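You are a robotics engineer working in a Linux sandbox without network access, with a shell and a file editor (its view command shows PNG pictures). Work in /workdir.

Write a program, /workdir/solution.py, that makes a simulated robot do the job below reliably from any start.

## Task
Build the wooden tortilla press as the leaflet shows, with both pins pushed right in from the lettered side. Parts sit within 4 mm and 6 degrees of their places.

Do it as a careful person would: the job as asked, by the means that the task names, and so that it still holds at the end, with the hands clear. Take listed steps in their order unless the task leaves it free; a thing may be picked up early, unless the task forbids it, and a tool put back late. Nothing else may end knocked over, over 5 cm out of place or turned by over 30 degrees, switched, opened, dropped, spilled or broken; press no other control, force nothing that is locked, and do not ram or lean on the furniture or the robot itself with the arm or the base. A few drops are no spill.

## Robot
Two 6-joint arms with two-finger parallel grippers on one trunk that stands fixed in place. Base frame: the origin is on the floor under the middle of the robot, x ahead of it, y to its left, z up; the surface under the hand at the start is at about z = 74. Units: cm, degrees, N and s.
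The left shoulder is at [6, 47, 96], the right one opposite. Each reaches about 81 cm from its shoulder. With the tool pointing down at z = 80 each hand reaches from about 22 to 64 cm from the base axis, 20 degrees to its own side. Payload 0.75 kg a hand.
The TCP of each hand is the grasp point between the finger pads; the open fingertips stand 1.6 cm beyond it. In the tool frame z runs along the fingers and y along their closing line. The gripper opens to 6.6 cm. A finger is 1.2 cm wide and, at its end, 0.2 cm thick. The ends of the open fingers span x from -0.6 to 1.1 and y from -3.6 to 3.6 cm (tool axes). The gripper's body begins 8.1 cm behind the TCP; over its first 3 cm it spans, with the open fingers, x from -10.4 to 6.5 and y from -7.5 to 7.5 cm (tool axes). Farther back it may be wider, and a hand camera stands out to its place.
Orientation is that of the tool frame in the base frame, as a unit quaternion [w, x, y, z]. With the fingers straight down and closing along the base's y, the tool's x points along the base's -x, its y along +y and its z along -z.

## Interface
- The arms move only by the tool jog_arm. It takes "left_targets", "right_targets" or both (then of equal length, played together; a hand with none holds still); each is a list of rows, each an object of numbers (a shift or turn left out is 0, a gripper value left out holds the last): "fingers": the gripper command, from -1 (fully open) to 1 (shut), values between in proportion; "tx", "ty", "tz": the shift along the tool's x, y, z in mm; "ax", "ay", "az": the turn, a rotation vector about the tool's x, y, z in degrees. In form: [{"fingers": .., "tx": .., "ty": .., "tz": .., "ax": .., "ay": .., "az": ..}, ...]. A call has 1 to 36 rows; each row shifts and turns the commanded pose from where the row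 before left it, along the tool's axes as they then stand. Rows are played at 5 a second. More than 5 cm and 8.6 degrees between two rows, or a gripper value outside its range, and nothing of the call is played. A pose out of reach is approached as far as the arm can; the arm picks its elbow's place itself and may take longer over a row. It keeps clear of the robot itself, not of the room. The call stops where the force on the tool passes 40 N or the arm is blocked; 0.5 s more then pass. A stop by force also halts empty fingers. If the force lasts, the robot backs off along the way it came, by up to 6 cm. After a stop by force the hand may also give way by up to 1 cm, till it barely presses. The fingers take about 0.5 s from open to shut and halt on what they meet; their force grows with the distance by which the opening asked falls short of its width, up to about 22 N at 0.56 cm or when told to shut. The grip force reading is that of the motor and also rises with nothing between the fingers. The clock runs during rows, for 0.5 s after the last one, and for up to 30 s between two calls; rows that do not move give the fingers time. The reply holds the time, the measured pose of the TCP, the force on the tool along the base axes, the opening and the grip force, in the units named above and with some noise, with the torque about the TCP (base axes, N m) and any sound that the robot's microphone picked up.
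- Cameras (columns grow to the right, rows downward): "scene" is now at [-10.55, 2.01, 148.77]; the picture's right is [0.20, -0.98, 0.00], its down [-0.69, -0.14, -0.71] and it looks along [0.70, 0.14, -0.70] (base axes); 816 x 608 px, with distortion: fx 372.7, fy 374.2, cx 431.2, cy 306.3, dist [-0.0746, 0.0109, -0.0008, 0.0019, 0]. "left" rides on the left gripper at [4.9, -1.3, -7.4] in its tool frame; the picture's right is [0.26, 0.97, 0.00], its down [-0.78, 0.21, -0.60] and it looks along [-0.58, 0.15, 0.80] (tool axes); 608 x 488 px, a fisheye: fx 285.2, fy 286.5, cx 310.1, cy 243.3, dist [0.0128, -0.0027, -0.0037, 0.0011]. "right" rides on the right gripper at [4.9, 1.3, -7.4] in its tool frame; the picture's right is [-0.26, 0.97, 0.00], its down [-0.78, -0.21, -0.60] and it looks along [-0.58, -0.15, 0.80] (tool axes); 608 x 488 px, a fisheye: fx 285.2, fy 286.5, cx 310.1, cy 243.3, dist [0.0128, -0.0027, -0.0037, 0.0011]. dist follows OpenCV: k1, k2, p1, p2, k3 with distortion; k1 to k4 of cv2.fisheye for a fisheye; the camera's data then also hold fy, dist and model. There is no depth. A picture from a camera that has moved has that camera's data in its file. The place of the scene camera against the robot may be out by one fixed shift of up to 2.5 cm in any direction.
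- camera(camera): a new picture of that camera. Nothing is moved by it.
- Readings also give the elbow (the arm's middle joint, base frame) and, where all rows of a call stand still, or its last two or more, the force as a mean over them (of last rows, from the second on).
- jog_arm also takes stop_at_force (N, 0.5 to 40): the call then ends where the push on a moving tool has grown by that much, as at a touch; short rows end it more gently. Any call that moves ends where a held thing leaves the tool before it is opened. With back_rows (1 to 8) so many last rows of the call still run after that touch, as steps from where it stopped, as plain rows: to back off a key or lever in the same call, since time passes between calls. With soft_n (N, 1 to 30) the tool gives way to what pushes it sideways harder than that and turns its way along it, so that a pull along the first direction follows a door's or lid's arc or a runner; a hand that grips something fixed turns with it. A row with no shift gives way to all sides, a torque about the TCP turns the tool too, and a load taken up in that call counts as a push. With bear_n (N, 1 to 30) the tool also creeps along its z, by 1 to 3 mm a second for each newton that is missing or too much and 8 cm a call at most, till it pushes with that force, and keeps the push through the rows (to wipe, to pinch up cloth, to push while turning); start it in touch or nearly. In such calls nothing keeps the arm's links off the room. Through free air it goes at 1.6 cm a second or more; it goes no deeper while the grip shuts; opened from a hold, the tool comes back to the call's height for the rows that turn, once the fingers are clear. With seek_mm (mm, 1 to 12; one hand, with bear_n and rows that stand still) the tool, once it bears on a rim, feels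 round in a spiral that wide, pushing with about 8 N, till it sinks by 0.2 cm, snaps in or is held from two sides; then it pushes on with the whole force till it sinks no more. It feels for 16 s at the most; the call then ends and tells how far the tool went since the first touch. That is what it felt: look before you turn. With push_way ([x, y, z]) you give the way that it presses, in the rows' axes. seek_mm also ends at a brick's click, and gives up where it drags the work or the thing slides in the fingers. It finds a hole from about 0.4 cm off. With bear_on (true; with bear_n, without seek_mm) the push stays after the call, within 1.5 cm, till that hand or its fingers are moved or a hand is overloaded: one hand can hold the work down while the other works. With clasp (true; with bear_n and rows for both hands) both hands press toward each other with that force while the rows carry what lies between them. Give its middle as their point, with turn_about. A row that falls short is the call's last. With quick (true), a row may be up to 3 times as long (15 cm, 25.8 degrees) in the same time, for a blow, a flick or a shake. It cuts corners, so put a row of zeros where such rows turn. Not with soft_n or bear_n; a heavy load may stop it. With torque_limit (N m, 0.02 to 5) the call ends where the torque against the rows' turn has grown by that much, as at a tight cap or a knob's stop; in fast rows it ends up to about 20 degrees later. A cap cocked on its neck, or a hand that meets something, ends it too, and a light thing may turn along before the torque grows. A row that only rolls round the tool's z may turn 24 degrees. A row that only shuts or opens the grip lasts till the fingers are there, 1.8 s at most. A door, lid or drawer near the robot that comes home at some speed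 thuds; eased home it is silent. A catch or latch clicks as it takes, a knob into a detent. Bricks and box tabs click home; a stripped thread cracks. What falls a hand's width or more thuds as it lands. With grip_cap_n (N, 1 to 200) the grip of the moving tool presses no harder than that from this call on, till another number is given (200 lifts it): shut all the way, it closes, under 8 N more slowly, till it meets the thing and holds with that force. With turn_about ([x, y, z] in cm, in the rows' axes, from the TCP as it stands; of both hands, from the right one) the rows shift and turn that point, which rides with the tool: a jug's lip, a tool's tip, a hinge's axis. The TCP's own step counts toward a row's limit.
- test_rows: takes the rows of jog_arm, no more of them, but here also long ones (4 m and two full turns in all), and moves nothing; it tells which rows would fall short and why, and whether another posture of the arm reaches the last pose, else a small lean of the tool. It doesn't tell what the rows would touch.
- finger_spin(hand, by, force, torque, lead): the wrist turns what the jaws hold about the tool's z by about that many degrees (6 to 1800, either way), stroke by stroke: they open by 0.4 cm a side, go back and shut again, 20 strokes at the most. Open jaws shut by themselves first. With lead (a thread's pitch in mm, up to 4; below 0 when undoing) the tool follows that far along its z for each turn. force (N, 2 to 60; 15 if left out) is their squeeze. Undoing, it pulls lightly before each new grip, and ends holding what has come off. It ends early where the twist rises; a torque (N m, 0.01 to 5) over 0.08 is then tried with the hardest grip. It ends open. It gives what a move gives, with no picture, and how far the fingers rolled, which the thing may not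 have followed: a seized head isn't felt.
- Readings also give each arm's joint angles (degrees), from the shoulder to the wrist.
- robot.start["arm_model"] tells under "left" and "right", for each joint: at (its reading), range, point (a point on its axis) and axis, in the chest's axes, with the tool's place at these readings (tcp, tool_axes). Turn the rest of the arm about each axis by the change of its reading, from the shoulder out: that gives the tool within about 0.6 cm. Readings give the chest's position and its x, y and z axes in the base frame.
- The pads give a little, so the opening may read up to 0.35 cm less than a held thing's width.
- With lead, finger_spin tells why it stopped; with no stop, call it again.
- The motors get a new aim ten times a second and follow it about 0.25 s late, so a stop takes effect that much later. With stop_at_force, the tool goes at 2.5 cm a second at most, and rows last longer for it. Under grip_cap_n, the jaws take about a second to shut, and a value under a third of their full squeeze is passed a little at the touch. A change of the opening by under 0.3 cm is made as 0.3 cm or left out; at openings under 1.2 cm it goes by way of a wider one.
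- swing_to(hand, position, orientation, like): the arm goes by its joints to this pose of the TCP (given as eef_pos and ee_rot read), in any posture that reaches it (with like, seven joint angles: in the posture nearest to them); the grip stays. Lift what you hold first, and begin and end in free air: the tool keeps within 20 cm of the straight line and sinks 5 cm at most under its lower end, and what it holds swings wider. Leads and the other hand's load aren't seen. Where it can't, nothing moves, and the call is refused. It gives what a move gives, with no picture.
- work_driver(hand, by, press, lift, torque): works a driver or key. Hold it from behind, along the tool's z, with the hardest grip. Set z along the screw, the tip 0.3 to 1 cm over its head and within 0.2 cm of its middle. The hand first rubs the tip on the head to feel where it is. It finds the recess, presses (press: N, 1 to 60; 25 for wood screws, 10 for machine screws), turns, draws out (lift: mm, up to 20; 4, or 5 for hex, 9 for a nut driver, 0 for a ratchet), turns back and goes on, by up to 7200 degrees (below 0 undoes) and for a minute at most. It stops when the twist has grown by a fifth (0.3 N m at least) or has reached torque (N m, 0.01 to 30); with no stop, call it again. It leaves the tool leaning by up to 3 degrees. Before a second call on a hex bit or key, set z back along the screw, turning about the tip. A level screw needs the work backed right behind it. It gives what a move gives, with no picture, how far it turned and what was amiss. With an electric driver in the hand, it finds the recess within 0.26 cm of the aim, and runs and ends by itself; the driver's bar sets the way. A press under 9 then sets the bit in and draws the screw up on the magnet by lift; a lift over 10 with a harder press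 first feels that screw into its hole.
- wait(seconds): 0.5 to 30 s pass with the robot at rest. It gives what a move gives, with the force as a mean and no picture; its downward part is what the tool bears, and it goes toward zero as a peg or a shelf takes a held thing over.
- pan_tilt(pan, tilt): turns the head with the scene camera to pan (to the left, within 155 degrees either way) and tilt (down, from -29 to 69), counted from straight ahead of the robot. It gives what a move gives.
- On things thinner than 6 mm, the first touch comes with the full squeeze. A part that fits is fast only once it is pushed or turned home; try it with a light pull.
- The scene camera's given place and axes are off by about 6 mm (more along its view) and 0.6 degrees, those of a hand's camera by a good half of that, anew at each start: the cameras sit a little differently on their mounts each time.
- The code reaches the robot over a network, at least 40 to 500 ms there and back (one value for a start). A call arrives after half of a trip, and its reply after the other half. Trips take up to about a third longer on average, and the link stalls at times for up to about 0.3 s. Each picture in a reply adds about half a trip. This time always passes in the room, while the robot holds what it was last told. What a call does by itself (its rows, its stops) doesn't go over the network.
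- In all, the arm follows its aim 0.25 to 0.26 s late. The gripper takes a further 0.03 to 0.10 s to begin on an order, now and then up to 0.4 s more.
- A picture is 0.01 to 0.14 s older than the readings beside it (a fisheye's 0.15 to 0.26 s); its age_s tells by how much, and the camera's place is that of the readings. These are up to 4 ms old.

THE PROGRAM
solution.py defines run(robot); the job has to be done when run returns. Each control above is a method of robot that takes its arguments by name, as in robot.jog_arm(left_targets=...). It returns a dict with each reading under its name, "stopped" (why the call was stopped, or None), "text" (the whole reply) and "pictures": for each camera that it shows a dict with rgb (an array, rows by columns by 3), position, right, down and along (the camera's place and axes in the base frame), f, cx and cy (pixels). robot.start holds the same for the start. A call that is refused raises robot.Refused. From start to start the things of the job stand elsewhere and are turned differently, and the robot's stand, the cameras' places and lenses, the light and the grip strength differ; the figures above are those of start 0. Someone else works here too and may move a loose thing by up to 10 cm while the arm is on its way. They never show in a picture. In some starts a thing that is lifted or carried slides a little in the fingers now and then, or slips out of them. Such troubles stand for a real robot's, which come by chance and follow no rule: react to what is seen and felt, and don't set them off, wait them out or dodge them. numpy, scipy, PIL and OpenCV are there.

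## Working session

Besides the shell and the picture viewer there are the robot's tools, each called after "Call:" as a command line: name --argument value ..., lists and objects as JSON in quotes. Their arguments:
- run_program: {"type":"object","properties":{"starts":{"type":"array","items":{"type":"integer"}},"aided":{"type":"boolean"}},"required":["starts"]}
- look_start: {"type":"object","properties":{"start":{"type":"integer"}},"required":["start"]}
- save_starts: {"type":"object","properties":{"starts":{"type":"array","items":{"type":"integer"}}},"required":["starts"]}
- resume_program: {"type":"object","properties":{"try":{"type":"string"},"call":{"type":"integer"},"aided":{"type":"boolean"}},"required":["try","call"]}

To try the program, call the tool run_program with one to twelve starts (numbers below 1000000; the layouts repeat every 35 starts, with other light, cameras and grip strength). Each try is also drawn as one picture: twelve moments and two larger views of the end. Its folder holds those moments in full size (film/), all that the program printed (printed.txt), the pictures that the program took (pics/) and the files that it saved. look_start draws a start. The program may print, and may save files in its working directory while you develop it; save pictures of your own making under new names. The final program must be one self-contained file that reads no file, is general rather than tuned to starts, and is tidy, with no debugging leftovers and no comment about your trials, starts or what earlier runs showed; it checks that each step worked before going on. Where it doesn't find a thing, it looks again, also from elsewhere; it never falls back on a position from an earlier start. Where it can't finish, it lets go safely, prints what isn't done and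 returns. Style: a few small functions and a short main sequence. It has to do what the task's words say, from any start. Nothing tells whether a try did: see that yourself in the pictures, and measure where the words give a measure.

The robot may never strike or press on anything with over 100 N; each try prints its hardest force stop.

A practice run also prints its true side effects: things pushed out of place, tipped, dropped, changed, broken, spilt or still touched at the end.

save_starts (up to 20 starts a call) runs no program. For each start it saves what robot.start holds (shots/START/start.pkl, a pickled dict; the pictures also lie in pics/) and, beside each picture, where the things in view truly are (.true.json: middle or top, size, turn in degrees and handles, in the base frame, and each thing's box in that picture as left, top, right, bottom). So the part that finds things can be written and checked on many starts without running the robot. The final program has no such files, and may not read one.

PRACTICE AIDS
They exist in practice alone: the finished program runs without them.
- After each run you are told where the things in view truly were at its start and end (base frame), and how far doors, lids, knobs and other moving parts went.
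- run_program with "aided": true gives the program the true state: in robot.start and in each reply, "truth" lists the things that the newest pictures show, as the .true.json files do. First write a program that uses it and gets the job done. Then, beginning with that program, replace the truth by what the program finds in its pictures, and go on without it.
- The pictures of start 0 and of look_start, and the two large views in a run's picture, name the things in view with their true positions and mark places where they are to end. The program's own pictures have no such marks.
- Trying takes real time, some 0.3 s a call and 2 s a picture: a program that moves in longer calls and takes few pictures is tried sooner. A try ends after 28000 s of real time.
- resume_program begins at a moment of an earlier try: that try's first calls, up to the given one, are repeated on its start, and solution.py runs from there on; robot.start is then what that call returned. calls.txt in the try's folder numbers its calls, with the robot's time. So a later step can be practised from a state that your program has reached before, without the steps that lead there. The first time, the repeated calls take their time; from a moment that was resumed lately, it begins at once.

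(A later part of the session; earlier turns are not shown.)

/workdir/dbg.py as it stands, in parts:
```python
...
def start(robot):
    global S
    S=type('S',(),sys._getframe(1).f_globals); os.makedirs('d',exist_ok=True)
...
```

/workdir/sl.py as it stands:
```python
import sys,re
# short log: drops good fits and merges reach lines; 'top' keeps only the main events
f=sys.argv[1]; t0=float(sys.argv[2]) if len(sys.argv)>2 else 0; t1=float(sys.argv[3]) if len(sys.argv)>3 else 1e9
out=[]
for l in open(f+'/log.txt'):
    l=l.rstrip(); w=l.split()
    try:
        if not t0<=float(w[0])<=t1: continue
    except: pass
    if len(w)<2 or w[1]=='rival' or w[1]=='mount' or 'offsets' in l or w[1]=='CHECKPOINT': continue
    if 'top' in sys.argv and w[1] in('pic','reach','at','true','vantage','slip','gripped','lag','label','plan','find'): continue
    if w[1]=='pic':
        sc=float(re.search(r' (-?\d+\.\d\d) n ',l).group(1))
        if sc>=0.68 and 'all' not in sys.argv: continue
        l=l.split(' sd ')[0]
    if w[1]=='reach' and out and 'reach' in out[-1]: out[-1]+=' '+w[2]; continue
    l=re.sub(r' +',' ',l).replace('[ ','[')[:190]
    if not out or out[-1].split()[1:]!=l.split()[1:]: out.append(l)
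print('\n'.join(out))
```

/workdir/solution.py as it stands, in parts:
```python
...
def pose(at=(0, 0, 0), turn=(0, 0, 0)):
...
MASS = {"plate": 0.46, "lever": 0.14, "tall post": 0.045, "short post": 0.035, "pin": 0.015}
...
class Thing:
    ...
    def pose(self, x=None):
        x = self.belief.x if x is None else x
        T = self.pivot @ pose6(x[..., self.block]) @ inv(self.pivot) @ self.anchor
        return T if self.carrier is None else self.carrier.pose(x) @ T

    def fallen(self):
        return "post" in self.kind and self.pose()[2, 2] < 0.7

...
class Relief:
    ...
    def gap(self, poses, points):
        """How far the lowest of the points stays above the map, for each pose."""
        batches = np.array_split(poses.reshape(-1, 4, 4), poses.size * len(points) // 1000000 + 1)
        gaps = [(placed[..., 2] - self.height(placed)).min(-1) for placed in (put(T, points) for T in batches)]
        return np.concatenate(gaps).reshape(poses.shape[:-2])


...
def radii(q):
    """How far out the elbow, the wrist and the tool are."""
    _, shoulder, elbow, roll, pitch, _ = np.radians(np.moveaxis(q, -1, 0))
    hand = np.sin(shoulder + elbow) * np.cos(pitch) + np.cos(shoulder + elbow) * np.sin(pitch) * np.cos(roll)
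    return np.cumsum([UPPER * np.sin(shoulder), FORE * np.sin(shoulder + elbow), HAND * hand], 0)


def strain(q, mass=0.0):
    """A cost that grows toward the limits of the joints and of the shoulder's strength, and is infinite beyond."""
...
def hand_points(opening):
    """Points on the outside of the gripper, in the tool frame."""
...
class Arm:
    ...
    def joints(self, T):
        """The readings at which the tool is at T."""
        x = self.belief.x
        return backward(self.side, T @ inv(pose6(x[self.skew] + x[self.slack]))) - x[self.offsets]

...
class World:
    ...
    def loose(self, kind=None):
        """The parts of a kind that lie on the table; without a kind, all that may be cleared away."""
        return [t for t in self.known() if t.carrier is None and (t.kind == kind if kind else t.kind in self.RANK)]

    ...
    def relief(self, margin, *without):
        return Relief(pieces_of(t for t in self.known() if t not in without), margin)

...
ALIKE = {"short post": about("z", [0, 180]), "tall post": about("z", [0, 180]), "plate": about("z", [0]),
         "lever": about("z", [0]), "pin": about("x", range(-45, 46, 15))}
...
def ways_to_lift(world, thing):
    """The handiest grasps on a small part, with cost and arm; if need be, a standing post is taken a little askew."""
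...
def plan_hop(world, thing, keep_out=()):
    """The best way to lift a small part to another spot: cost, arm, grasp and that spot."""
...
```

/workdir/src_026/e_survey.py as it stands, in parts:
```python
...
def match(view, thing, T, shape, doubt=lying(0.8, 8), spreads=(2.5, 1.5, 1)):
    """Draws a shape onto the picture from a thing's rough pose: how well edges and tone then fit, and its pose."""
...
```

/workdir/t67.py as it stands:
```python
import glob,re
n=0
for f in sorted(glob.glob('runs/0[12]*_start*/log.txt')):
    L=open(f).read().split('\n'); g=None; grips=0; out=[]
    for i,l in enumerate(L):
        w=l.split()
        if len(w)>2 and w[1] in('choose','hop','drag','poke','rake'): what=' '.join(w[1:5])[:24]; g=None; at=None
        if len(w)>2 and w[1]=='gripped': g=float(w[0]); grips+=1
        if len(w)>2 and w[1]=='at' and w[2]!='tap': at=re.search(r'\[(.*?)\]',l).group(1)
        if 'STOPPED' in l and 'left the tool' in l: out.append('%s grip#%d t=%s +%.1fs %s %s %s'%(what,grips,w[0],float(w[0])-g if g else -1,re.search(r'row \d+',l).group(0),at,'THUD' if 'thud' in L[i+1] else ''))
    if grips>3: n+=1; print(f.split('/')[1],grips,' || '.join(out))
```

```bash
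cd /workdir && python3 t67.py | grep -c .; python3 t67.py | grep row; grep -l "left the tool" runs/*/log.txt | wc -l; grep -h -B3 "left the tool" runs/00*/log.txt runs/01*/log.txt | grep STOPPED | cut -c1-60 | head -20; cat t16.py | head -40; cat lib0.py; cat t22.py; ls tmp/ck | wc -l
```

```text
63
018_start49 5 choose short post 2 grip#5 t=327.0 +4.6s row 5 None 
018_start53 21 choose tall post 2 grip#16 t=1031.9 +11.7s row 7  0.05 -0.08 -0.25 
022_start69 12 choose plate 0.43 left grip#8 t=445.6 +2.2s row 7 None 
023_start73 13 choose plate 0.54 left grip#8 t=416.4 +2.1s row 6 None 
023_start74 12 choose short post 2 grip#3 t=247.5 +5.6s row 10 None 
023_start78 13 choose plate 0.43 left grip#8 t=480.3 +2.4s row 7 None 
024_start105 8 poke short post 1 grip#5 t=519.3 +-1.0s row 5 None 
024_start82 12 choose lever 1.02 right grip#10 t=713.9 +2.1s row 6 None 
024_start90 10 choose tall post 2 grip#8 t=466.0 +2.6s row 7 None  || choose plate 0.10 left grip#10 t=593.2 +9.8s row 28 None THUD
024_start97 12 choose lever 0.79 right grip#10 t=862.6 +2.4s row 7 None 
026_start8 22 choose tall post 1 grip#9 t=489.2 +8.3s row 23 None  || choose tall post 2 grip#13 t=714.5 +2.3s row 7 None 
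11
 327.0 STOPPED stopped in row 5 (left hand): the held thing 
1031.9 STOPPED stopped in row 7 (right hand): the held thing
import solution as S, dbg, lib0, numpy as np, os, time, pickle, kin
os.makedirs('tmp/d',exist_ok=True)
class Fake:
    def __init__(s,n):
        s.start=lib0.start(n); s.n=n; s.T={h:S.forward(k,np.array(s.start[h+'_joint angles'])[[0,1,3,4,5,6]]*[-k,1,1,-k,1,-k]+[0,S.BEND,-S.BEND,0,0,0]) for h,k in(('left',1),('right',-1))}; s.rows=0; s.tr=lib0.truth(n)
    def reply(s):
        r=dict(stopped=None,time=s.rows/5,text='')
        for h,k in(('left',1),('right',-1)):
            q=(S.backward(k,s.T[h])-[0,S.BEND,-S.BEND,0,0,0])*[-k,1,1,-k,1,-k]
            r.update({h+'_joint angles':np.insert(q,2,0),h+'_eef_pos':s.T[h][:3,3],h+'_gripper_width':6.6,h+'_contact_force':[0,0,0]})
        return r
    def jog_arm(s,**k):
        (n,rows),=k.items(); h=n[:-8]
        for r in rows:
            v=np.array([r.get(a,0) for a in('tx','ty','tz','ax','ay','az')])/(10,10,10,1,1,1); assert np.linalg.norm(v[:3])<5 and np.linalg.norm(v[3:])<8.6
            s.T[h]=s.T[h]@S.pose6(v); s.rows+=1
        return s.reply()
    def swing_to(s,hand,position,orientation): return s.reply()
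    def camera(s,camera): return dict(truth=s.tr)
if __name__=='__main__':
  dbg.S=S
  for n in(1,5,9,12,16,29,14,32,19,3):
    f=Fake(n); os.chdir('tmp'); open('log.txt','w'); t=time.time(); w=S.World(f); w.survey(); print(n,time.time()-t,f.rows,w.arms[0].pose()[:3,3])
    for seat in S.seats():
        c=S.choose(w,seat)
        if c: c[1].settle(w.base.pose()@c[3],np.zeros(6),w.base)
    print(time.time()-t); print(open('log.txt').read()); os.chdir('..')
import json,pickle,numpy as np,cv2
def truth(s):
    th={}
    for c in ['scene','left','right']:
        for t in json.load(open(f'shots/{s}/pics/000_{c}.true.json'))['things']:
            th[(t['name'],tuple(t['centre']))]=t
    return list(th.values())
def start(s): return pickle.load(open(f'shots/{s}/start.pkl','rb'))
def proj(pic,P):
    R=np.array([pic['right'],pic['down'],pic['along']]); Q=(np.asarray(P,float)-pic['position'])@R.T
    d=pic['dist']
    if pic['model']=='fisheye':
        r=np.hypot(Q[...,0],Q[...,1])+1e-9; t=np.arctan2(r,Q[...,2]); t2=t*t
        k=t*(1+t2*(d[0]+t2*(d[1]+t2*(d[2]+t2*d[3]))))/r
        return np.stack([Q[...,0]*k*pic['f']+pic['cx'],Q[...,1]*k*pic['fy']+pic['cy']],-1)
    x=Q[...,0]/Q[...,2];y=Q[...,1]/Q[...,2];r2=x*x+y*y;k=1+r2*(d[0]+r2*(d[1]+r2*d[4]))
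    return np.stack([(x*k+2*d[2]*x*y+d[3]*(r2+2*x*x))*pic['f']+pic['cx'],(y*k+d[2]*(r2+2*y*y)+2*d[3]*x*y)*pic['fy']+pic['cy']],-1)
def topview(pic,z=74,k=2.0):
    X,Y=np.meshgrid(np.arange(105,5,-1/k),np.arange(80,-70,-1/k),indexing='ij')
    uv=proj(pic,np.stack([X,Y,0*X+z],-1)).astype(np.float32)
    return cv2.remap(np.ascontiguousarray(pic['rgb'][...,::-1]),uv[...,0],uv[...,1],cv2.INTER_LINEAR)
# offline planner test: vision always succeeds, things follow the plan
import solution as S, dbg, lib0, numpy as np, os, time, sys, t16
from multiprocessing import Pool
dbg.S=S; OUT=[]; CS=[]
class F(t16.Fake):
    def camera(s,camera): return dict(truth=s.tr,pictures=s.start['pictures'])
    def pan_tilt(s,**k): pass
RNG=[None]
def noisy(T,a,b):
    if RNG[0] is None: return T
    r=RNG[0].normal(size=3); return S.pose((a*r[0],a*r[1],0))@S.pose(T[:3,3])@S.about('z',b*r[2])@S.pose(-T[:3,3])@T
def drag(arm,thing,grasp,route): route=[noisy(route[-1],.4,2)]; thing.settle(route[-1],np.zeros(6)); OUT.append('D:%s/%s(%.0f,%.0f,%.0f)'%(thing.kind[:2],arm.name[0],*route[-1][:2,3],S.heading(route[-1])))
def pick(arm,thing,grasp): arm.load=thing; arm.g=np.linalg.inv(S.squaring(grasp))@grasp
def set_down(arm,spot): OUT.append('H:%s/%s'%(arm.load.kind[0],arm.name[0])); arm.load.settle(noisy(spot,.2,2),np.zeros(6)); arm.load=None
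def shove(thing,arm,a,b,rise=0):
    T=thing.pose(); p=(np.linalg.inv(T)@a@S.pose((.4,0,1.58)))[:3,3]; d=T[:3,:3].T@(b-a)[:3,3]; dy=np.sign(d[1])*max(abs(d[1])-1,0); c=7.5**2
    k=dy/(c+p[0]**2); thing.settle(S.pose(-0.4*(b-a)[:3,3])@T@S.pose((0,k*c,0),(0,0,np.degrees(k*p[0]))),np.zeros(6)); OUT.append('R:'+thing.kind); return np.zeros(3)
def run(ins):
    arm,seat=ins.arm,ins.seat; th=arm.load; w=arm.world; c=S.choose(w,th,seat)[0]; q=arm.q
    T=ins.target(seat.gates[0]+1.6); arm.q=arm.joints(T@arm.g); th.settle(T,np.zeros(6),arm); note=''
    if seat.meets:
        ins.call_watcher(); note+='' if ins.watched else ' NOWATCH'
    arm.q=q; th.settle(w.base.pose()@ins.goal,np.zeros(6),w.base); seat.part=th; arm.load=None
    for off in ([seat.out*0.5,seat.out*5.7][:1+(seat.kind=="pin")] if seat.kind not in S.DRAGS else [(0,.3,0),(0,-.3,0)]):
        th.settle(w.base.pose()@S.pose(off)@ins.goal,np.zeros(6),w.base)
        if not S.plan_poke(w,seat): note+=" NOPOKE"
    th.settle(w.base.pose()@ins.goal,np.zeros(6),w.base)
    w.base.settle(noisy(w.base.pose(),.15,.7),np.zeros(6))
    CS.append('%.1f%s%s'%(c,arm.name[0],note))
def gb(w): w.site=w.base.pose(); w.lettered=1
S.drag,S.pick,S.set_down,S.shove,S.Insertion.run,S.get_bearings=drag,pick,set_down,shove,run,gb
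S.survey=S.withdraw=lambda w:0; S.inspect=lambda w:setattr(w,"inspected",True); S.see=lambda *a:0
S.go_and_see=lambda arm,*a:S.vantage(arm,*a) is not None
import pickle
LAY=pickle.load(open('/workdir/tmp/layouts.pkl','rb'))
def layout(n):
    if n<35: return LAY[n]
    rng=np.random.default_rng(n); known=[l for l in LAY.values() if l['table'][1,0]==110]
    org=lambda l:np.array([l['table'][0,0],l['table'][:,1].mean(),0])
    o=np.array([rng.uniform(21,33),rng.uniform(-4,22),0]); K=["base","leaflet","pin rest","plate","lever",*["tall post","short post","pin"]*2]
    while True:
        poses=[None]*11; pieces=[]
        for i in (1,2,0,3,4,5,6,8,9):
            for _ in range(200):
                l=known[rng.integers(len(known))]; T=l['poses'][i]; c=T[:3,3]*(1,1,0)
                M=S.pose(c-org(l)+o+np.r_[rng.normal(size=2)*(2 if i!=1 else 1),0])@S.about('z',rng.normal()*(3 if i==1 else 8 if i==2 else 25))@S.pose(-c)
                th=S.Thing(S.Belief(),K[i]); th.settle(M@T,np.zeros(6)); p=S.put(M@T,S.footprint(th))
                m=S.put(M@T,[th.shape.middle])[0]
                if (i==1 or min(np.hypot(m[0]-6,m[1]-47*q) for q in(1,-1))<(68 if i==2 else 71.5)) and p[:,0].min()>o[0]+1.5 and abs(p[:,1]-o[1]).max()<58 and not S.covers(M@T,S.footprint(th),pieces,2.5): break
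            else: break
            poses[i]=M@T; pieces+=th.pieces()
            if i==2: poses[7],poses[10]=M@l['poses'][7],M@l['poses'][10]; pieces+=[S.put(poses[k],q) for k in (7,10) for q in S.SHAPES['pin'].pieces]
        else: return dict(poses=poses,table=np.array([[o[0],o[1]-61],[110,o[1]+61]]).round().astype(int))
def make(n):
    os.chdir('/workdir'); f=F(0); os.chdir('tmp'); open('log.txt','w'); dbg.SAVE=False; w=S.World(f); l=layout(n%1000); RNG[0]=np.random.default_rng(n) if n>=1000 else None; w.table=l['table']
    sh=noisy(np.eye(4),.5,0)
    for t,T in zip(w.things,l['poses']): t.settle(sh@(noisy(T,.4,3) if t.kind in w.RANK else T),np.zeros(6))
    for a in w.arms: a.q=a.joints(S.pose((30,55*a.side,105))@S.DOWN)
    return w
def one(n):
    t=time.time(); w=make(n); OUT.clear(); CS.clear()
    if any(t.lost for t in w.things): return '%d missing %s'%(n,[t.kind for t in w.things if t.lost])
    try:
        for i in range(40):
            if not S.next_step(w): break
    except S.Trouble as e: OUT.append('TROUBLE '+str(e))
    return ' '.join(map(str,[n,'rest(%.0f,%.0f)'%tuple(w.things[2].pose()[:2,3]),'%.0fs'%(time.time()-t),*OUT,'|',*CS]))
if __name__=='__main__':
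    with Pool(2) as p:
        for o in p.imap(one,list(map(int,sys.argv[1:]))): print(o,flush=True)
1022grep: runs/00*/log.txt: No such file or directory
```

```bash
cd /workdir && cat > ckload.py <<'E'
import solution as S, dbg, t16, numpy as np, os, pickle, glob
dbg.S=S; dbg.SAVE=False
class F(t16.Fake):
    def camera(s,camera): return dict(truth=s.tr,pictures=s.start['pictures'])
    def pan_tilt(s,**k): pass
def load(n,t,last=False):
    os.chdir('/workdir'); f=F(0); os.chdir('tmp')
    fs=glob.glob('/workdir/tmp/ck/%s_*.pkl'%n); p=min(fs,key=lambda f:abs(float(f[:-4].split('_')[-1])-t)); st=pickle.load(open(p,'rb'))
    w=S.World(f); obj=w.things+w.arms
    for o,d in zip(obj,st['things']+st['arms']): o.__dict__.update(d)
    for a in w.arms: a.robot=f
    for t,c in zip(w.things,st['carriers']): t.carrier=None if c is None else obj[c]
    for s,p in zip(w.seats,st['parts']): s.part=None if p is None else obj[p]
    w.belief.x,w.belief.P=st['x'],st['P']; w.__dict__.update(st['world'])
    return w
E
cat > t69.py <<'E'
from ckload import *
for n,t,kind in((3,252.8,'short post'),(6,565.7,'plate'),(16,503.9,'plate'),(18,636.3,'plate'),(27,1e4,'plate')):
    w=load(n,t); th=[x for x in w.loose(kind) if x.dropped][0]
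    print(n,kind,th.pose()[:3,3],th.pose()[:3,2],'base',w.base.pose()[:2,3],'ways',len(S.ways_to_lift(w,th)))
    holds=(S.RAISES if th.fallen() else S.LIFTS)[kind]
    for arm in w.arms:
        tools=th.pose()@S.ALIKE[kind][:,None]@holds
        q=arm.joints(tools); e,wr,to=S.radii(q); mom=0.9*(e+wr)+(0.4+S.MASS[kind])*to
        s=S.strain(q,S.MASS[kind]); s0=S.strain(q,0); g=w.relief(.25,th).gap(tools,S.hand_points(5))
        print('  ',arm.name,'reach ok',np.isfinite(s).sum(),'without mass',np.isfinite(s0).sum(),'clear',(g>.1).sum(),'both',(np.isfinite(s)&(g>.1)).sum(),(np.isfinite(s0)&(g>.1)).sum(),'min moment',mom[np.isfinite(s0)].min(initial=999))
    print('  ',S.plan_hop(w,th)[0])
E
python3 t69.py
```

```text
3 short post [42.67 20.7  75.6 ] [-0.09  1.    0.  ] base [40.72  2.85] ways 0
   left reach ok 18 without mass 18 clear 0 both 0 0 min moment 68.3706734018935
   right reach ok 0 without mass 0 clear 0 both 0 0 min moment 999.0
   inf
6 plate [50.45  2.6  76.26] [0.21 0.05 0.98] base [40.22 -2.12] ways 0
   left reach ok 0 without mass 6 clear 40 both 0 4 min moment 130.17253756800986
   right reach ok 0 without mass 13 clear 40 both 0 2 min moment 132.17635689512184
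   inf
16 plate [52.13  9.3  77.06] [0.27 0.04 0.96] base [41.72  4.31] ways 0
   left reach ok 1 without mass 21 clear 45 both 0 18 min moment 121.8250065697159
   right reach ok 0 without mass 0 clear 45 both 0 0 min moment 999.0
   inf
18 plate [53.79 13.04 78.36] [0.58 0.04 0.81] base [44.5  3.4] ways 0
   left reach ok 0 without mass 8 clear 50 both 0 4 min moment 123.61257543535626
   right reach ok 0 without mass 0 clear 50 both 0 0 min moment 999.0
   inf
27 plate [48.95  9.33 76.93] [ 0.53 -0.1   0.84] base [39.63  6.36] ways 0
   left reach ok 0 without mass 3 clear 41 both 0 0 min moment 124.62613600225168
   right reach ok 0 without mass 0 clear 41 both 0 0 min moment 999.0
   inf
```

```bash
cd /workdir && python3 - <<'E'
import cv2,numpy as np,glob
ims=[]
for s in (3,6,16,18,27,31):
    f=sorted(glob.glob(f'runs/026_start{s}/pics/*scene.png'))[-1]; im=cv2.imread(f)[190:430,230:630]
    im=cv2.resize(im,None,fx=1.3,fy=1.3,interpolation=cv2.INTER_CUBIC); im=(255*(im/255.)**0.7).astype(np.uint8); cv2.putText(im,str(s),(5,25),0,0.8,(0,255,255),2); ims.append(im)
cv2.imwrite('tmp/v.jpg',np.vstack([np.hstack(ims[:3]),np.hstack(ims[3:])]))
E
```

```text
(no output)
```

View /workdir/tmp/v.jpg

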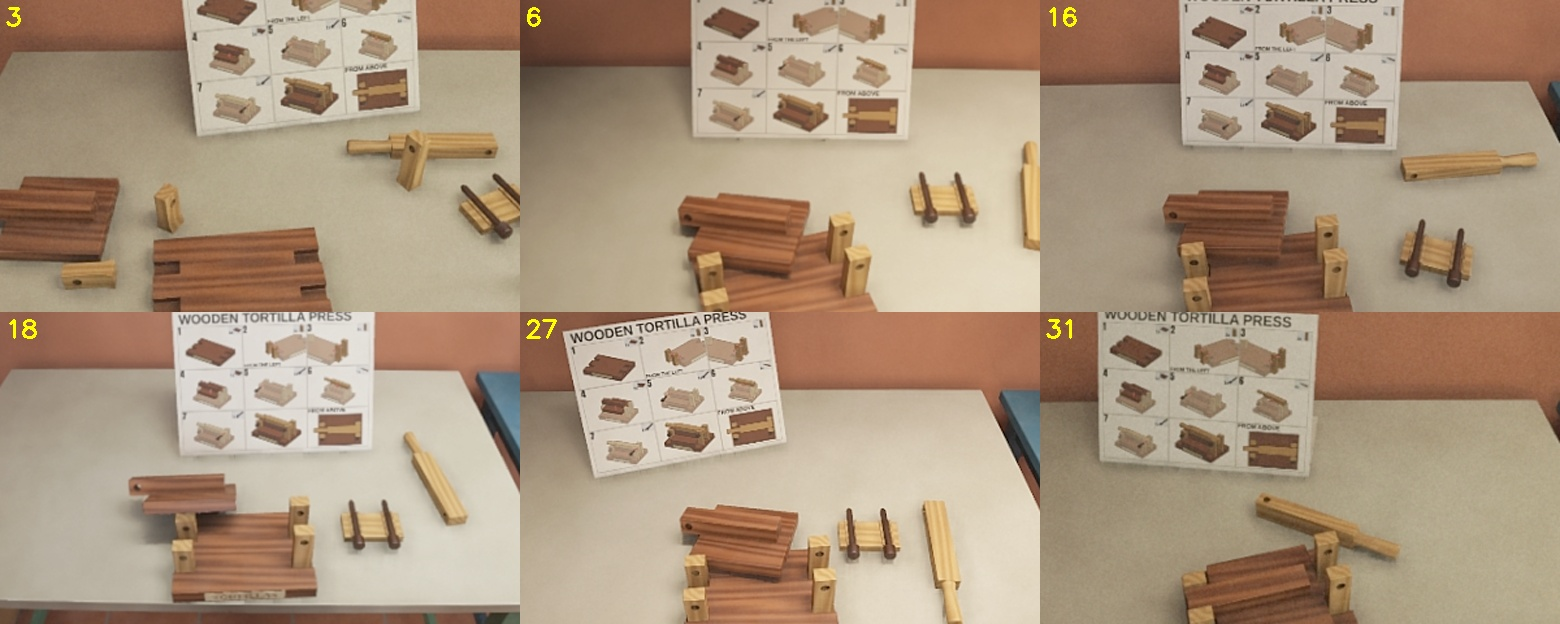

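```bash
cd /workdir && grep -c " rake " runs/*/log.txt | grep -v ":0"; for s in 1 8 11 13 24 31; do echo "== $s"; grep -E "TESTDROP|TROUBLE|STOPPED|  find|hop|choose|SEATED|drag " runs/026_start$s/log.txt | sed 's/  */ /g' | cut -c1-130 | awk -v s=$s '($1>920 && s!=31 && s!=13) || ($1>700 && (s==31))' | uniq -f1 | head -28; done
```

```text
runs/016_start5/log.txt:1
runs/018_start52/log.txt:1
runs/022_start59/log.txt:2
runs/022_start60/log.txt:1
runs/022_start66/log.txt:1
runs/022_start69/log.txt:1
runs/023_start73/log.txt:1
runs/023_start75/log.txt:1
runs/023_start79/log.txt:1
runs/024_start104/log.txt:1
runs/024_start114/log.txt:1
runs/024_start82/log.txt:2
runs/026_start11/log.txt:1
runs/026_start24/log.txt:4
runs/026_start31/log.txt:1
== 1
 922.1 TESTDROP pin 0.96 29 31
 929.9 TROUBLE test drop
 941.8 find pin 0.74 next 0.72 at [30.6 9.2 76.9] up 0.7 yaw -82 err [-14.69 44.42 0.74 -80.23]
 956.3 find pin 0.95 next 0.57 at [23.8 18.8 74.9] up 1.0 yaw 91 err [-21.5 53.97 -1.31 93.31]
 956.3 choose pin 1 0.89 right [ 41.6 -35.27 76.2 ] [-0.71 0. 0.63 0. 10. 0. ] [-9.48 -4.96 7.05 15.89 31.3 90.12]
1026.2 SEATED pin 1 [-0.25 -6.16 -0.48] [-0.2 -4.2 0.5] base [ 39.54 3.43 -83.34]
1071.3 SEATED pin 1 [-0.07 -2.59 -0.14] [-0.4 -0.4 0.8] base [ 39.38 3.5 -83.1 ]
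1077.1 find pin 0.77 next 0.70 at [17.5 21.4 84.7] up 0.9 yaw 87 err [-17.77 8.28 4.28 80.45]
1111.6 SEATED pin 1 [-0.1 0.08 -0.04] [ 0.1 -0. 0.6] base [ 39.3 3.54 -83.2 ]
1117.4 find pin 0.80 next 0.76 at [17.2 20.7 85.5] up 0.9 yaw 93 err [-20.72 7.19 5.13 85.6 ]
1117.4 drag lever right [ -4.38 0. 1.86 -31.26 0. 177.27] [ 62.36 -23.95 98.99] [ 56.36 -39.95 83.99] 9
1168.9 find pin 0.76 next 0.75 at [20.2 25.4 78.1] up 0.6 yaw 79 err [-17.69 11.94 -2.3 72. ]
1168.9 choose lever 0.16 right [ 56.34 -39.97 74. ] [ 2.29 0. 1.9 0. 15. 0. ] [ 0.74 0. 9.9 0. 15. 0. ]
1196.7 TESTDROP lever 0.96 50 53
1209.8 TROUBLE test drop
1221.8 find lever 0.87 next 0.80 at [39.2 4.9 83.1] up 1.0 yaw -83 err [-0.11 0.15 -0.25 -0.26]
1221.8 choose lever 0.51 left [38.95 4.94 82.07] [ 2.3 0. 2.03 0. -5. 0. ] [ 0.75 0. 10.03 0. -5. 0. ]
1288.3 SEATED lever [0.07 0.02 0.01] [ 0. -0. -0.2] base [ 39.33 3.77 -83.18]
1300.0 TROUBLE the pin can't be moved to a better place
== 8
 984.8 SEATED plate [ 0.02 -0.01 -0. ] [-0. 0. -0.2] base [ 42.23 4.81 -88.77]
 997.6 choose pin 1 0.98 right [ 47.42 -24.65 76.2 ] [-0.7 0. 0.7 0. -0. 0. ] [-9.45 -4.95 7.11 23.51 23.51 87.75]
1015.5 TESTDROP pin 0.89 25 29
1022.3 TROUBLE test drop
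1034.0 find pin 0.80 next 0.71 at [33.5 11.2 75.5] up 1.0 yaw 90 err [-13.62 28.51 -0.66 56.1 ]
1034.0 choose pin 1 0.99 right [ 43.91 -19.38 76.2 ] [-0.7 0. 0.7 0. -0. 0. ] [-9.45 -4.95 7.11 23.51 23.51 87.75]
1094.9 SEATED pin 1 [-0.08 -6.23 -0.39] [-1.3 -2.7 0.8] base [ 42.07 5.1 -88.79]
1135.6 SEATED pin 1 [ 0.02 -2.75 -0.12] [0.2 0.3 0.6] base [ 42.21 5.08 -88.89]
1167.7 SEATED pin 1 [ 0.01 0.06 -0.08] [ 0.1 -0. -0.2] base [ 42.26 5.06 -88.96]
1172.9 drag lever right [10.38 0. 1.86 0. 20. 0. ] [ 64.37 -23.33 -88.96] [ 60.37 -29.33 -118.96] 4
1215.5 choose lever 0.43 right [ 59.94 -29.43 74. ] [ 2.26 0. 1.83 0. 25. 0. ] [ 0.71 0. 9.83 0. 25. 0. ]
1236.9 TESTDROP lever 0.97 24 25
1243.3 TROUBLE test drop
1254.6 find lever 0.86 next 0.78 at [42.7 6.4 83.1] up 1.0 yaw -91 err [ 0.04 0.17 -0.24 -0.6 ]
1254.6 choose lever 0.51 left [42.59 6.36 81.95] [ 2.3 0. 2.03 0. -5. 0. ] [ 0.75 0. 10.03 0. -5. 0. ]
1315.4 SEATED lever [0.15 0.1 0.01] [ 0. -0. 0.2] base [ 42.38 5.13 -89.19]
1326.2 TROUBLE the pin can't be moved to a better place
== 11
 921.0 SEATED pin 1 [-0.01 -2.85 -0.2 ] [-0.6 1.2 1.1] base [ 40.8 4.79 -93.54]
 954.4 SEATED pin 1 [ 0.01 0.03 -0.05] [0. 0. 0.1] base [ 40.77 4.86 -93.72]
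1011.5 drag lever right [ -4.38 0. 1.86 -31.26 0. 177.27] [ 65.34 -23.88 73.34] [ 51.34 -37.88 73.34] 8
1056.5 choose lever 0.22 right [ 51.1 -37.9 74. ] [ 2.28 0. 1.86 0. 20. 0. ] [ 0.73 0. 9.86 0. 20. 0. ]
1075.5 TESTDROP lever 0.76 40 53
1085.8 TROUBLE test drop
1097.8 find lever 0.95 next 0.69 at [57.2 -2.6 75.3] up 1.0 yaw -107 err [ 0.3 0.02 0. -0.61]
1097.8 drag lever right [10.38 0. 1.86 0. 20. 0. ] [ 57.18 -2.59 -106.57] [ 57.18 -22.59 -106.57] 11
1143.9 choose lever 0.22 right [ 57.16 -22.51 74. ] [ 2.28 0. 1.86 0. 20. 0. ] [ 0.73 0. 9.86 0. 20. 0. ]
1195.8 SEATED lever [ 0.04 0.08 -0. ] [-0. -0. -0.1] base [ 40.7 5.02 -93.64]
1229.6 SEATED pin 1 [-0.04 0.05 -0.03] [ 0. -0.1 0.2] base [ 40.76 4.9 -93.46]
1234.5 TROUBLE the pin can't be moved to a better place
== 13
== 24
 948.4 SEATED pin 1 [-0. -2.48 -0.23] [-0. -0.4 0.2] base [ 41.95 5.71 -77.34]
 980.4 SEATED pin 1 [-0.01 0.09 -0.09] [0.1 0. 0.5] base [ 41.91 5.73 -77.32]
1091.4 drag lever right [ -3.69 0. 2.26 0. -40. 0. ] [ 70.39 -25.55 -21.47] [ 46.39 -39.55 -36.47] 18
1147.0 choose lever 0.80 right [ 46.07 -39.85 74. ] [ 2.25 0. 1.8 0. 30. 0. ] [ 0.7 0. 9.8 0. 30. 0. ]
1166.0 TESTDROP lever 0.72 22 31
1172.2 TROUBLE test drop
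1183.4 find lever 0.86 next 0.60 at [54.2 2. 75.3] up 1.0 yaw -75 err [ 5.33 0.01 -5. -0.58]
1198.2 TROUBLE the lever is not where it was
1204.4 find lever 0.87 next 0.60 at [54.2 2. 75.3] up 1.0 yaw -75 err [ 5.3 -0. -5. -0.54]
1257.0 TROUBLE the lever is not where it was
1262.8 find lever 0.89 next 0.67 at [57.7 0.2 75.3] up 1.0 yaw -113 err [0.39 0.77 0. 0.25]
1262.8 drag lever right [ 9.69 0. 2.26 61.56 -0. 169.14] [ 57.66 0.17 -112.72] [ 65.66 -27.83 -127.72] 15
1311.8 choose lever 0.92 right [ 65.58 -27.8 74. ] [ 2.25 0. 1.8 0. 30. 0. ] [ 0.7 0. 9.8 0. 30. 0. ]
1366.8 SEATED lever [ 0.06 0.17 -0. ] [-0. -0. -0.2] base [ 41.73 6.01 -77.2 ]
1379.9 TROUBLE the pin can't be moved to a better place
== 31
 735.3 SEATED plate [-0.3 0.02 -0.02] [-0.1 0. 0.9] base [ 41.05 6.19 -74.59]
 780.8 SEATED short post 2 [-0.01 -0.01 -0.03] [0.4 0.1 0.1] base [ 41.19 6.41 -74.54]
 808.7 SEATED plate [ 0.15 0.01 -0.01] [-0. -0. 0.6] base [ 41.26 6.34 -74.41]
 813.6 choose pin 1 0.83 right [ 41.05 -20.98 76.2 ] [-0.7 0. 0.7 0. -0. 0. ] [-9.45 -4.95 7.11 23.51 23.51 87.75]
 831.6 TESTDROP pin 0.75 19 26
 837.3 TROUBLE test drop
 848.8 find pin 0.83 next 0.72 at [29.7 9.1 78.1] up 0.9 yaw 14 err [ 0.31 0.16 0.12 -5.91]
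 848.8 choose pin 1 0.14 left [26.55 8.26 76.52] [-0.74 0. 0.53 0. 25. 0. ] [ -9.8 -4.99 7.03 -19.61 19.61 88.44]
 905.2 SEATED pin 1 [-0.01 -6.12 -0.43] [-0.3 -3.1 -0.7] base [ 41.17 6.23 -74.46]
 946.4 SEATED pin 1 [ 0.07 -2.82 -0.05] [-0. -0.2 0.6] base [ 41.21 6.35 -74.55]
 979.6 SEATED pin 1 [ 0.04 0.06 -0.02] [ 0.1 -0. 0. ] base [ 41.23 6.39 -74.51]
1036.0 drag lever right [ -4.38 0. 1.86 -31.26 0. 177.27] [ 60.2 -10.25 73.97] [ 44.2 -36.25 -16.03] 14
1137.3 find pin rest 0.91 next 0.00 at [ 34.3 -49.3 74.8] up 1.0 yaw -96 err [ 0.55 -0.1 0.05 0.79]
1137.3 find pin 0.67 next 0.57 at [ 29.8 -45.1 76.2] up 1.0 yaw -18 err [ 0.09 0.15 0.3 -1.6 ]
1146.0 find pin 0.45 next 0.14 at [72.7 8.1 76.2] up 1.0 yaw 90 err [34.94 -7.45 -4.2 73.92]
1150.9 find pin 0.54 next 0.49 at [92.4 49.8 76.2] up 1.0 yaw -100 err [ 54.61 34.25 -4.2 -115.71]
1161.5 find pin 0.63 next 0.61 at [ 44.6 -33.4 74.9] up 1.0 yaw -32 err [ 14.89 11.76 -1.02 -16.07]
1167.1 find pin 0.70 next 0.66 at [26.2 42.8 76.2] up 1.0 yaw -90 err [ -11.59 27.27 -4.2 -105.82]
1179.9 find pin 0.78 next 0.54 at [ 45.3 -34.1 74.9] up 1.0 yaw -13 err [15.65 11.07 -1.02 2.85]
1179.9 drag lever right [10.4 0. 2. 0. -0. 0. ] [ 44.85 -36.13 -16.74] [ 56.85 -28.13 148.26] 14
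1245.9 find pin 0.66 next 0.56 at [ 29.9 -45.1 76.2] up 1.0 yaw -18 err [ 0.15 0.13 0.3 -1.61]
1254.5 find pin 0.65 next 0.59 at [ 57.2 -25.1 74.9] up 1.0 yaw 146 err [ 27.45 20.08 -1.02 162.18]
1259.7 find pin 0.51 next 0.40 at [92.7 49.4 76.2] up 1.0 yaw -98 err [ 54.94 33.94 -4.2 -114.47]
1270.4 find pin 0.69 next 0.59 at [ 64.9 -31.8 74.9] up 1.0 yaw -51 err [ 35.19 13.45 -1.02 -35.5 ]
1276.2 find pin 0.70 next 0.65 at [26.3 42.6 76.2] up 1.0 yaw -90 err [ -11.51 27.11 -4.2 -105.91]
1289.1 find pin 0.59 next 0.56 at [ 30.7 -45.3 76.2] up 1.0 yaw 146 err [ 1.01 -0.09 0.3 162.12]
1295.3 find pin 0.53 next 0.53 at [ 30. -45.9 74.9] up 1.0 yaw -22 err [ 0.34 -0.73 -1.02 -6.26]
1305.9 find pin 0.64 next 0.53 at [26.4 -6.7 76.2] up 1.0 yaw -89 err [ -11.37 -22.19 -4.2 -105.27]
```

```bash
cd /workdir && python3 sl.py runs/026_start8 560 640 | cut -c1-170 | head -70; python3 sl.py runs/026_start13 95 232 | cut -c1-150 | head -60
```

```text
 561.0 gripped tall post 2.16 2.20
 568.2 true ta 14.75 2.94 6.50 (e 0.01 0.13 -0.04) y0 t1
 568.2 at [4.95 -0.07 0.16] [0.2 0.3 0.3] base [42.1 4.99 -89.27] F [1. 1. 2.]
 570.0 reach 0.23 0.21 0.08
 572.3 true ta 14.15 2.95 6.30 (e -0.00 0.11 0.02) y0 t1
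 572.3 at [4.35 -0.09 0.02] [-0. 0. -0.2] base [42.11 4.96 -89.19] F [-5. -5. -0.]
 574.0 reach 0.13 0.05
 575.1 true ta 14.15 2.95 6.30 (e -0.04 0.24 0.07) y0 t1
 575.1 at [4.32 0.05 0.07] [0.1 -0. 0.1] base [42.1 4.95 -89.25] F [8. 5. -3.]
 577.8 true ta 13.16 3.07 6.30 (e -0.02 0.11 -0.01) y-1 t2
 577.8 at [3.49 0.04 -0.01] [0.1 -2. -0.8] base [42.12 4.95 -89.16] F [-8. -9. 1.]
 577.8 CAUGHT tall post 1 2.80
 580.0 true ta 14.15 2.95 6.40 (e -0.06 0.13 0.02) y0 t1
 580.0 at [4.43 -0.03 0.12] [0.4 -1.9 -0.3] base [42.12 4.96 -89.18] F [10. 9. -3.]
 582.0 reach 0.21 0.11 0.08
 584.2 true ta 14.15 2.95 6.40 (e 0.08 0.19 -0.18) y0 t1
 584.2 at [4.44 0. -0.08] [0.2 -0.1 -0.2] base [42.13 4.95 -89.22] F [-5. -4. 1.]
 584.2 edge in -1
 592.6 true ta 13.15 2.97 6.20 (e -0.08 0.14 0.05) y0 t0
 592.6 at [3.28 -0.03 -0.05] [0. -0.1 -0.2] base [42.12 4.94 -89.23] F [-8. -6. 1.]
 594.7 true ta 12.86 3.08 6.30 (e -0.04 0.10 -0.03) y0 t1
 594.7 at [3.12 0.04 -0.03] [0.1 -1.3 -0.1] base [42.13 4.94 -89.12] F [-9. -8. 3.]
 597.3 true ta 12.06 3.09 6.30 (e -0.05 0.06 0.07) y0 t4
 597.3 at [2.57 0.01 0.08] [0.1 -4.9 -0.5] base [42.15 4.95 -89.11] F [-9. -8. 3.]
 597.3 CAUGHT tall post 1 0.80
 600.0 true ta 13.25 2.97 6.30 (e -0.05 0.09 0.04) y0 t4
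 600.0 at [3.75 -0.07 0.06] [0.3 -4.7 -0.3] base [42.14 4.94 -89.13] F [10. 8. -3.]
 603.1 true ta 12.86 3.18 6.00 (e 0.01 0.01 0.03) y0 t8
 603.1 at [3.71 0.04 -0.22] [0.1 -8.8 -0.4] base [42.15 4.95 -89.14] F [-8. -8. 1.]
 603.1 CAUGHT tall post 1 0.80
 606.3 true ta 14.66 3.04 6.20 (e 0.00 0.05 0.02) y0 t8
 606.3 at [5.49 -0. -0.04] [0.7 -8.6 -0.3] base [42.16 4.94 -89.1 ] F [10. 8. -3.]
 609.5 true ta 14.36 3.05 6.30 (e -0.06 0.07 0.04) y0 t8
 609.5 at [5.12 0.01 0.09] [0.5 -8.5 0.1] base [42.15 4.93 -89.14] F [-8. -6. 0.]
 609.5 CAUGHT tall post 1 0.80
 612.1 true ta 16.16 3.02 6.50 (e 0.01 0.01 0.02) y0 t8
 612.1 at [6.98 -0.09 0.26] [0.5 -8.3 0.3] base [42.16 4.96 -89.16] F [9. 7. -2.]
 615.2 TROUBLE tall post 1 sticks
 625.5 pic 95 tall post 0.61 n 159 e [-0.29 -0.1 -0.09 -0.05 2.24 -0.58]
 627.6 reach 0.02
 639.5 label -1 1.42 0.52
 639.5 choose tall post 1 0.04 right [33.54 -19.23 74. ] [0.39 0. 9.07 0. -10. 0. ] [9.41 3.15 10.27 15.69 -0. 179.32]
 107.6 pic 12 base 0.11 n 147 e [0.02 -0.26 0.03 0.01 -0.04 0.08]
 107.6 pic 12 base 0.15 n 147 e [0.95 -0.73 -0.01 0.02 -0.02 -1.43]
 107.6 TROUBLE the base is not where it was
 112.9 find base 0.92 next 0.58 at [48.4 -11.5 75.4] up 1.0 yaw 95 err [-0.38 -0.71 0. -1.02]
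 112.9 plan base here inf best 1.73
 112.9 onward 3.75
 112.9 plan plate here inf best 0.78
 112.9 onward 1.72
 112.9 drag plate left [-6.6 0. 4.3 0. -0. 0. ] [55.41 26.27 19.44] [55.41 38.27 34.44] 7
 139.6 reach 0.19 0.13
 142.8 gripped plate 3.87 3.90
 145.8 slip [0.17 -0.06 0.12 -0.18 -0.04 -0.37] [-0.18 -0.48 0. -0. 0. -1.74]
 148.5 slip [0.17 -0.06 0.11 -0.09 -0.14 -0.35] [-0.1 -0.4 -0. -0. 0. -1.51]
 150.1 slip [0.17 -0.06 0.1 -0.13 -0.12 -0.37] [-0.2 -0.26 -0. -0. 0.01 -1.54]
 154.9 dragged [-0.14 0.15 -0. -0. -0.01 0.12]
 158.8 label 1 0.17 0.55
 158.8 plan base here inf best 1.72
 158.8 onward 3.73
 158.8 drag base right [10.95 0. 3.4 0. -30. 0. ] [48.35 -11.48 95.02] [40.35 2.52 -99.98] 14
 180.3 reach 0.10 0.28 0.05
 184.5 gripped base 3.95 3.90
 195.7 lag right [-0.56 0.16 0.23 -0.05 0.07 -3.28] F [8.8 6.8 -6.2] q [48. 69. 46. -10. 35. 17.]
 195.7 slip [0.05 0.15 0.26 5.43 0.47 5.41] [0.04 -2.67 0. 0. 0. 9.63]
 205.6 lag right [0.02 0.35 0.19 0.02 -0.3 -2.09] F [6.7 6.9 -7.4] q [50. 65. 53. -33. 56. 89.]
 205.6 slip [0.01 0.12 0.31 4.25 0.32 5.14] [-0.08 -1.86 0. 0. 0. 8.54]
 212.7 lag right [0.31 0.4 -0.05 0.45 -0. -1.43] F [-10.3 -13.5 -0.2] q [54. 74. 34. -17. 92. 139.]
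 212.7 slip [-0.01 0.12 0.32 4.1 0.04 4.69] [-0.26 -1.93 0. -0. 0. 7.5 ]
 216.0 lag right [0.64 -0.05 0.76 0.42 -0.65 -1.35] F [-9.9 -11. -0.6] q [56. 80. 24. -11. 101. 153.]
 216.0 slip [-0.03 0.11 0.31 4.03 0.46 4.75] [-0.28 -2.29 -0. 0. -0. 7.95]
 218.3 lag right [0.62 -1.28 0.02 0.46 -0.25 -0.68] F [-13.7 -17.3 3.2] q [54. 80. 18. -8. 105. 159.]
 218.3 pic 27 base 0.15 n 160 e [0.16 1.1 -0.02 0.29 0.15 -2.04]
 218.3 pic 27 base 0.15 n 160 e [0.11 1.24 0. 0.22 0.16 -2.71]
 218.3 TROUBLE the base is not where it was
 228.9 find base 0.84 next 0.38 at [40.9 2.8 75.4] up 1.0 yaw -101 err [-0.3 -0.64 0. -0.04]
 228.9 plan base here 2.35 best 1.56
 228.9 choose short post 1 0.00 left [37.7 29.9 74. ] [0.4 0. 6.2 0. -0. 0. ] [-9.4 3.15 7.4 0. -0. 0. ]
```

```bash
cd /workdir && python3 sl.py runs/026_start31 979 1140 | cut -c1-170 | head -70; grep -n "pin rest" runs/026_start31/log.txt | cut -c1-120 | tail -12
```

```text
 979.6 SEATED pin 1 [0.04 0.06 -0.02] [0.1 -0. 0. ] base [41.23 6.39 -74.51]
 979.6 true pi -9.86 -0.46 6.40 (e 0.10 -0.08 0.08) y1 t90 | sh -9.83 -3.06 4.80 (e 0.02 0.00 0.04) y0 t0 | pl -1.62 0.12 5.40 (e -0.05 0.02 -0.01) y0 t0 | sh -10.01 3.20
 985.2 label -1 1.57 0.47
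 985.2 plan lever here 9.36 best 0.04
 985.2 onward 9.36
 985.2 rake lever
1002.1 reach 0.07 0.32 0.18
1006.9 at tap [-0.07 -0.11 0.08] F [13. 6. -4.]
1010.2 at tap [0.02 -0.08 0.17] F [13. 6. -4.]
1013.5 at tap [0.11 -0.09 0.22] F [12. 5. -4.]
1016.6 at tap [0.18 -0.13 0.23] F [10. 6. -4.]
1019.7 at tap [0.04 -0.1 0.2 ] F [10. 6. -5.]
1022.8 at tap [-0.04 -0.21 0.16] F [11. 6. -5.]
1025.7 at tap [0.02 -0.05 0.06] F [10. 6. -5.]
1036.0 label -1 1.59 0.47
1036.0 plan lever here 9.70 best 0.06
1036.0 onward 2.25
1036.0 drag lever right [-4.38 0. 1.86 -31.26 0. 177.27] [60.2 -10.25 73.97] [44.2 -36.25 -16.03] 14
1054.6 reach 0.13 0.05
1058.0 gripped lever 3.84 3.90
1061.7 slip [0.03 0.06 -0. 0.19 0.14 -0.15] [0.23 0.04 -0. -0. 0. -0.01]
1067.5 slip [0.02 0.06 -0.01 -0.02 0.06 -0.23] [0.12 0.01 -0. 0. 0. -0.22]
1118.4 lag right [-0.02 1.32 -2.45 2.05 1.48 -1.92] F [5.4 3.2 -7.3] q [27. 37. 112. -39. 22. -104.]
1118.4 slip [0. 0.06 0.07 -0.45 -0.53 -0.16] [0.74 0.49 0. -0. -0. -0.44]
1121.7 lag right [0.17 1.31 -2.34 2.61 0.86 -2.41] F [5.7 3.1 -6.5] q [28. 35. 117. -45. 20. -94.]
1121.7 slip [-0. 0.06 0.08 -0.03 -0.24 -0.06] [0.62 0.8 0. 0. -0. -0.2 ]
1124.1 lag right [0.19 1.25 -2.29 2.54 1.06 -1.97] F [5.5 3. -5.9] q [27. 34. 119. -48. 19. -91.]
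1124.1 slip [-0. 0.06 0.07 -0.1 -0.17 -0.06] [0.65 0.68 0. 0. -0. -0.61]
1125.6 lag right [0.1 0.09 -1.35 1.82 0.72 -1.27] F [-3.2 -2.6 0.3] q [27. 34. 118. -47. 20. -92.]
1130.1 lag right [-0.05 1.18 -1.83 0.51 0.95 -0.18] F [0.6 -0.5 -5.3] q [27. 27. 116. -33. 28. -106.]
1130.1 dragged [0.56 0.38 -0. 0. 0. -1.12]
1137.3 lag right [1.73 0.36 -0.09 -0.42 -0.29 1.98] F [1. 0.3 -3.9] q [-17. -9. 102. -1. 88. -15.]
1137.3 label -1 1.59 0.47
1137.3 pic 187 pin rest 0.00 n 119 e [-0. 0. -0. 0. -0. -0.]
1137.3 pic 187 pin rest 0.00 n 119 e [0.16 0.27 -0. 0. -0. 0.07]
1137.3 pic 187 pin 0.01 n 114 e [0.01 -0.02 0. 0. 0. -0.02]
1137.3 pic 187 pin 0.01 n 114 e [0.12 -0.11 0. 0. 0. -0.04]
1137.3 find pin rest 0.91 next 0.00 at [34.3 -49.3 74.8] up 1.0 yaw -96 err [0.55 -0.1 0.05 0.79]
1137.3 find pin 0.67 next 0.57 at [29.8 -45.1 76.2] up 1.0 yaw -18 err [0.09 0.15 0.3 -1.6 ]
1137.3 vantage left [33.35 11.35 91.78 -0. -35. -0. ]
1143:1245.9       pic 201 pin rest 0.90 n 159 e [-0.02 -0.01 -0.09  0.    0.05  0.07] sd [0.07 0.08 0.12 0.16 0.14 0.33]
1154:1270.4       pic 204 pin rest 0.92 n 121 e [ 0.02  0.13  0.1   0.01 -0.11  0.07] sd [0.14 0.04 0.06 0.2  0.13 0.41]
1158:1276.2       pic 205 pin rest 0.91 n 79 e [ 0.12  0.33  0.49  0.02 -0.29  0.  ] sd [0.18 0.07 0.07 0.2  0.13 0.52]
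1163:1289.1       pic 206 pin rest 0.88 n 159 e [-0.06 -0.13 -0.18 -0.06  0.19  0.46] sd [0.13 0.04 0.06 0.2  0.14 0.32]
1167:1295.3       pic 207 pin rest 0.84 n 159 e [-0.18 -0.03 -0.09 -0.04 -0.02 -0.11] sd [0.04 0.03 0.05 0.18 0.15 0.2 ]
1183:1317.7       pic 211 pin rest 0.90 n 159 e [-0.44 -0.03 -0.19 -0.12  0.07 -0.16] sd [0.07 0.08 0.12 0.15 0.15 0.34]
1188:1317.7       pic 212 pin rest 0.90 n 159 e [0.13 0.05 0.01 0.01 0.   0.23] sd [0.07 0.07 0.11 0.15 0.14 0.33]
1217:1374.1       pic 216 pin rest 0.92 n 151 e [ 0.02  0.03 -0.06  0.01  0.04  0.21] sd [0.07 0.07 0.11 0.15 0.14 0.33]
1231:1397.0       pic 218 pin rest 0.93 n 151 e [ 0.02  0.03 -0.05  0.01  0.03 -0.02] sd [0.07 0.07 0.11 0.16 0.14 0.32]
1245:1418.6       pic 220 pin rest 0.92 n 151 e [ 0.02  0.01 -0.05  0.01  0.03  0.03] sd [0.07 0.07 0.11 0.16 0.14 0.33]
1259:1440.2       pic 222 pin rest 0.92 n 151 e [ 0.02  0.02 -0.05  0.01  0.04  0.13] sd [0.07 0.07 0.11 0.16 0.15 0.33]
1273:1461.7       pic 224 pin rest 0.92 n 151 e [ 0.02  0.02 -0.06  0.01  0.04  0.02] sd [0.07 0.08 0.12 0.17 0.15 0.33]
```

```bash
cd /workdir && python3 -c "import numpy; print(numpy.__version__)"; cat > t70.py <<'E'
import glob,re,numpy as np
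rows=[]
for f in sorted(glob.glob('runs/02[2346]_start*/log.txt')):
    for l in open(f):
        m=re.match(r' *([\d.]+) +find (.*?) ([\d.]+) next (-?[\d.]+) at \[(.*?)\] up (\S+) yaw \S+ err \[(.*?)\]',l)
        if m and float(m[1])<12:
            e=np.array(m[7].split(),float); rows.append((m[2],float(m[3]),float(m[4]),float(m[6]),np.linalg.norm(e[:3]),abs(e[3]),f[5:-8]))
for k in sorted({r[0] for r in rows}):
    s=np.array([r[1] for r in rows if r[0]==k]); print(k,len(s),np.percentile(s,[0,2,5,10,50]).round(2))
for r in rows:
    if r[1]<0.8 or r[4]>3.5 or r[5]>12 or r[3]<.9: print(r[0],np.round(r[1:6],2),r[6])
E
python3 t70.py; echo; awk 'FNR==1{p=0} $2=="slip"{ if(p&&$1-p>12) print FILENAME,$1,$1-p; p=$1} $2=="gripped"{p=$1}' runs/02[2346]*/log.txt
```

```text
2.3.5
base 48 [0.81 0.82 0.82 0.83 0.87]
lever 48 [0.83 0.86 0.87 0.9  0.94]
pin 96 [0.81 0.82 0.83 0.84 0.89]
pin rest 13 [0.81 0.81 0.81 0.81 0.83]
plate 48 [0.84 0.84 0.86 0.87 0.91]
short post 96 [0.83 0.85 0.87 0.9  0.92]
tall post 96 [0.66 0.78 0.84 0.86 0.94]
base [0.82 0.43 1.   4.04 0.52] 022_start70
base [0.82 0.44 1.   4.06 0.58] 023_start70
tall post [ 0.78  0.76 -0.    4.51 58.98] 023_start77
tall post [0.78 0.73 1.   1.98 9.66] 024_start97
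tall post [ 0.66  0.59  1.   51.44 69.85] 026_start13
lever [0.95 0.69 1.   3.66 0.14] 026_start16
tall post [ 0.77  0.68 -0.    5.66  5.26] 026_start21
tall post [ 0.83  0.78  1.    2.1  60.57] 026_start6

runs/022_start66/log.txt 826.9 14.4
runs/023_start77/log.txt 218.3 12.1
runs/026_start31/log.txt 1118.4 50.9
```

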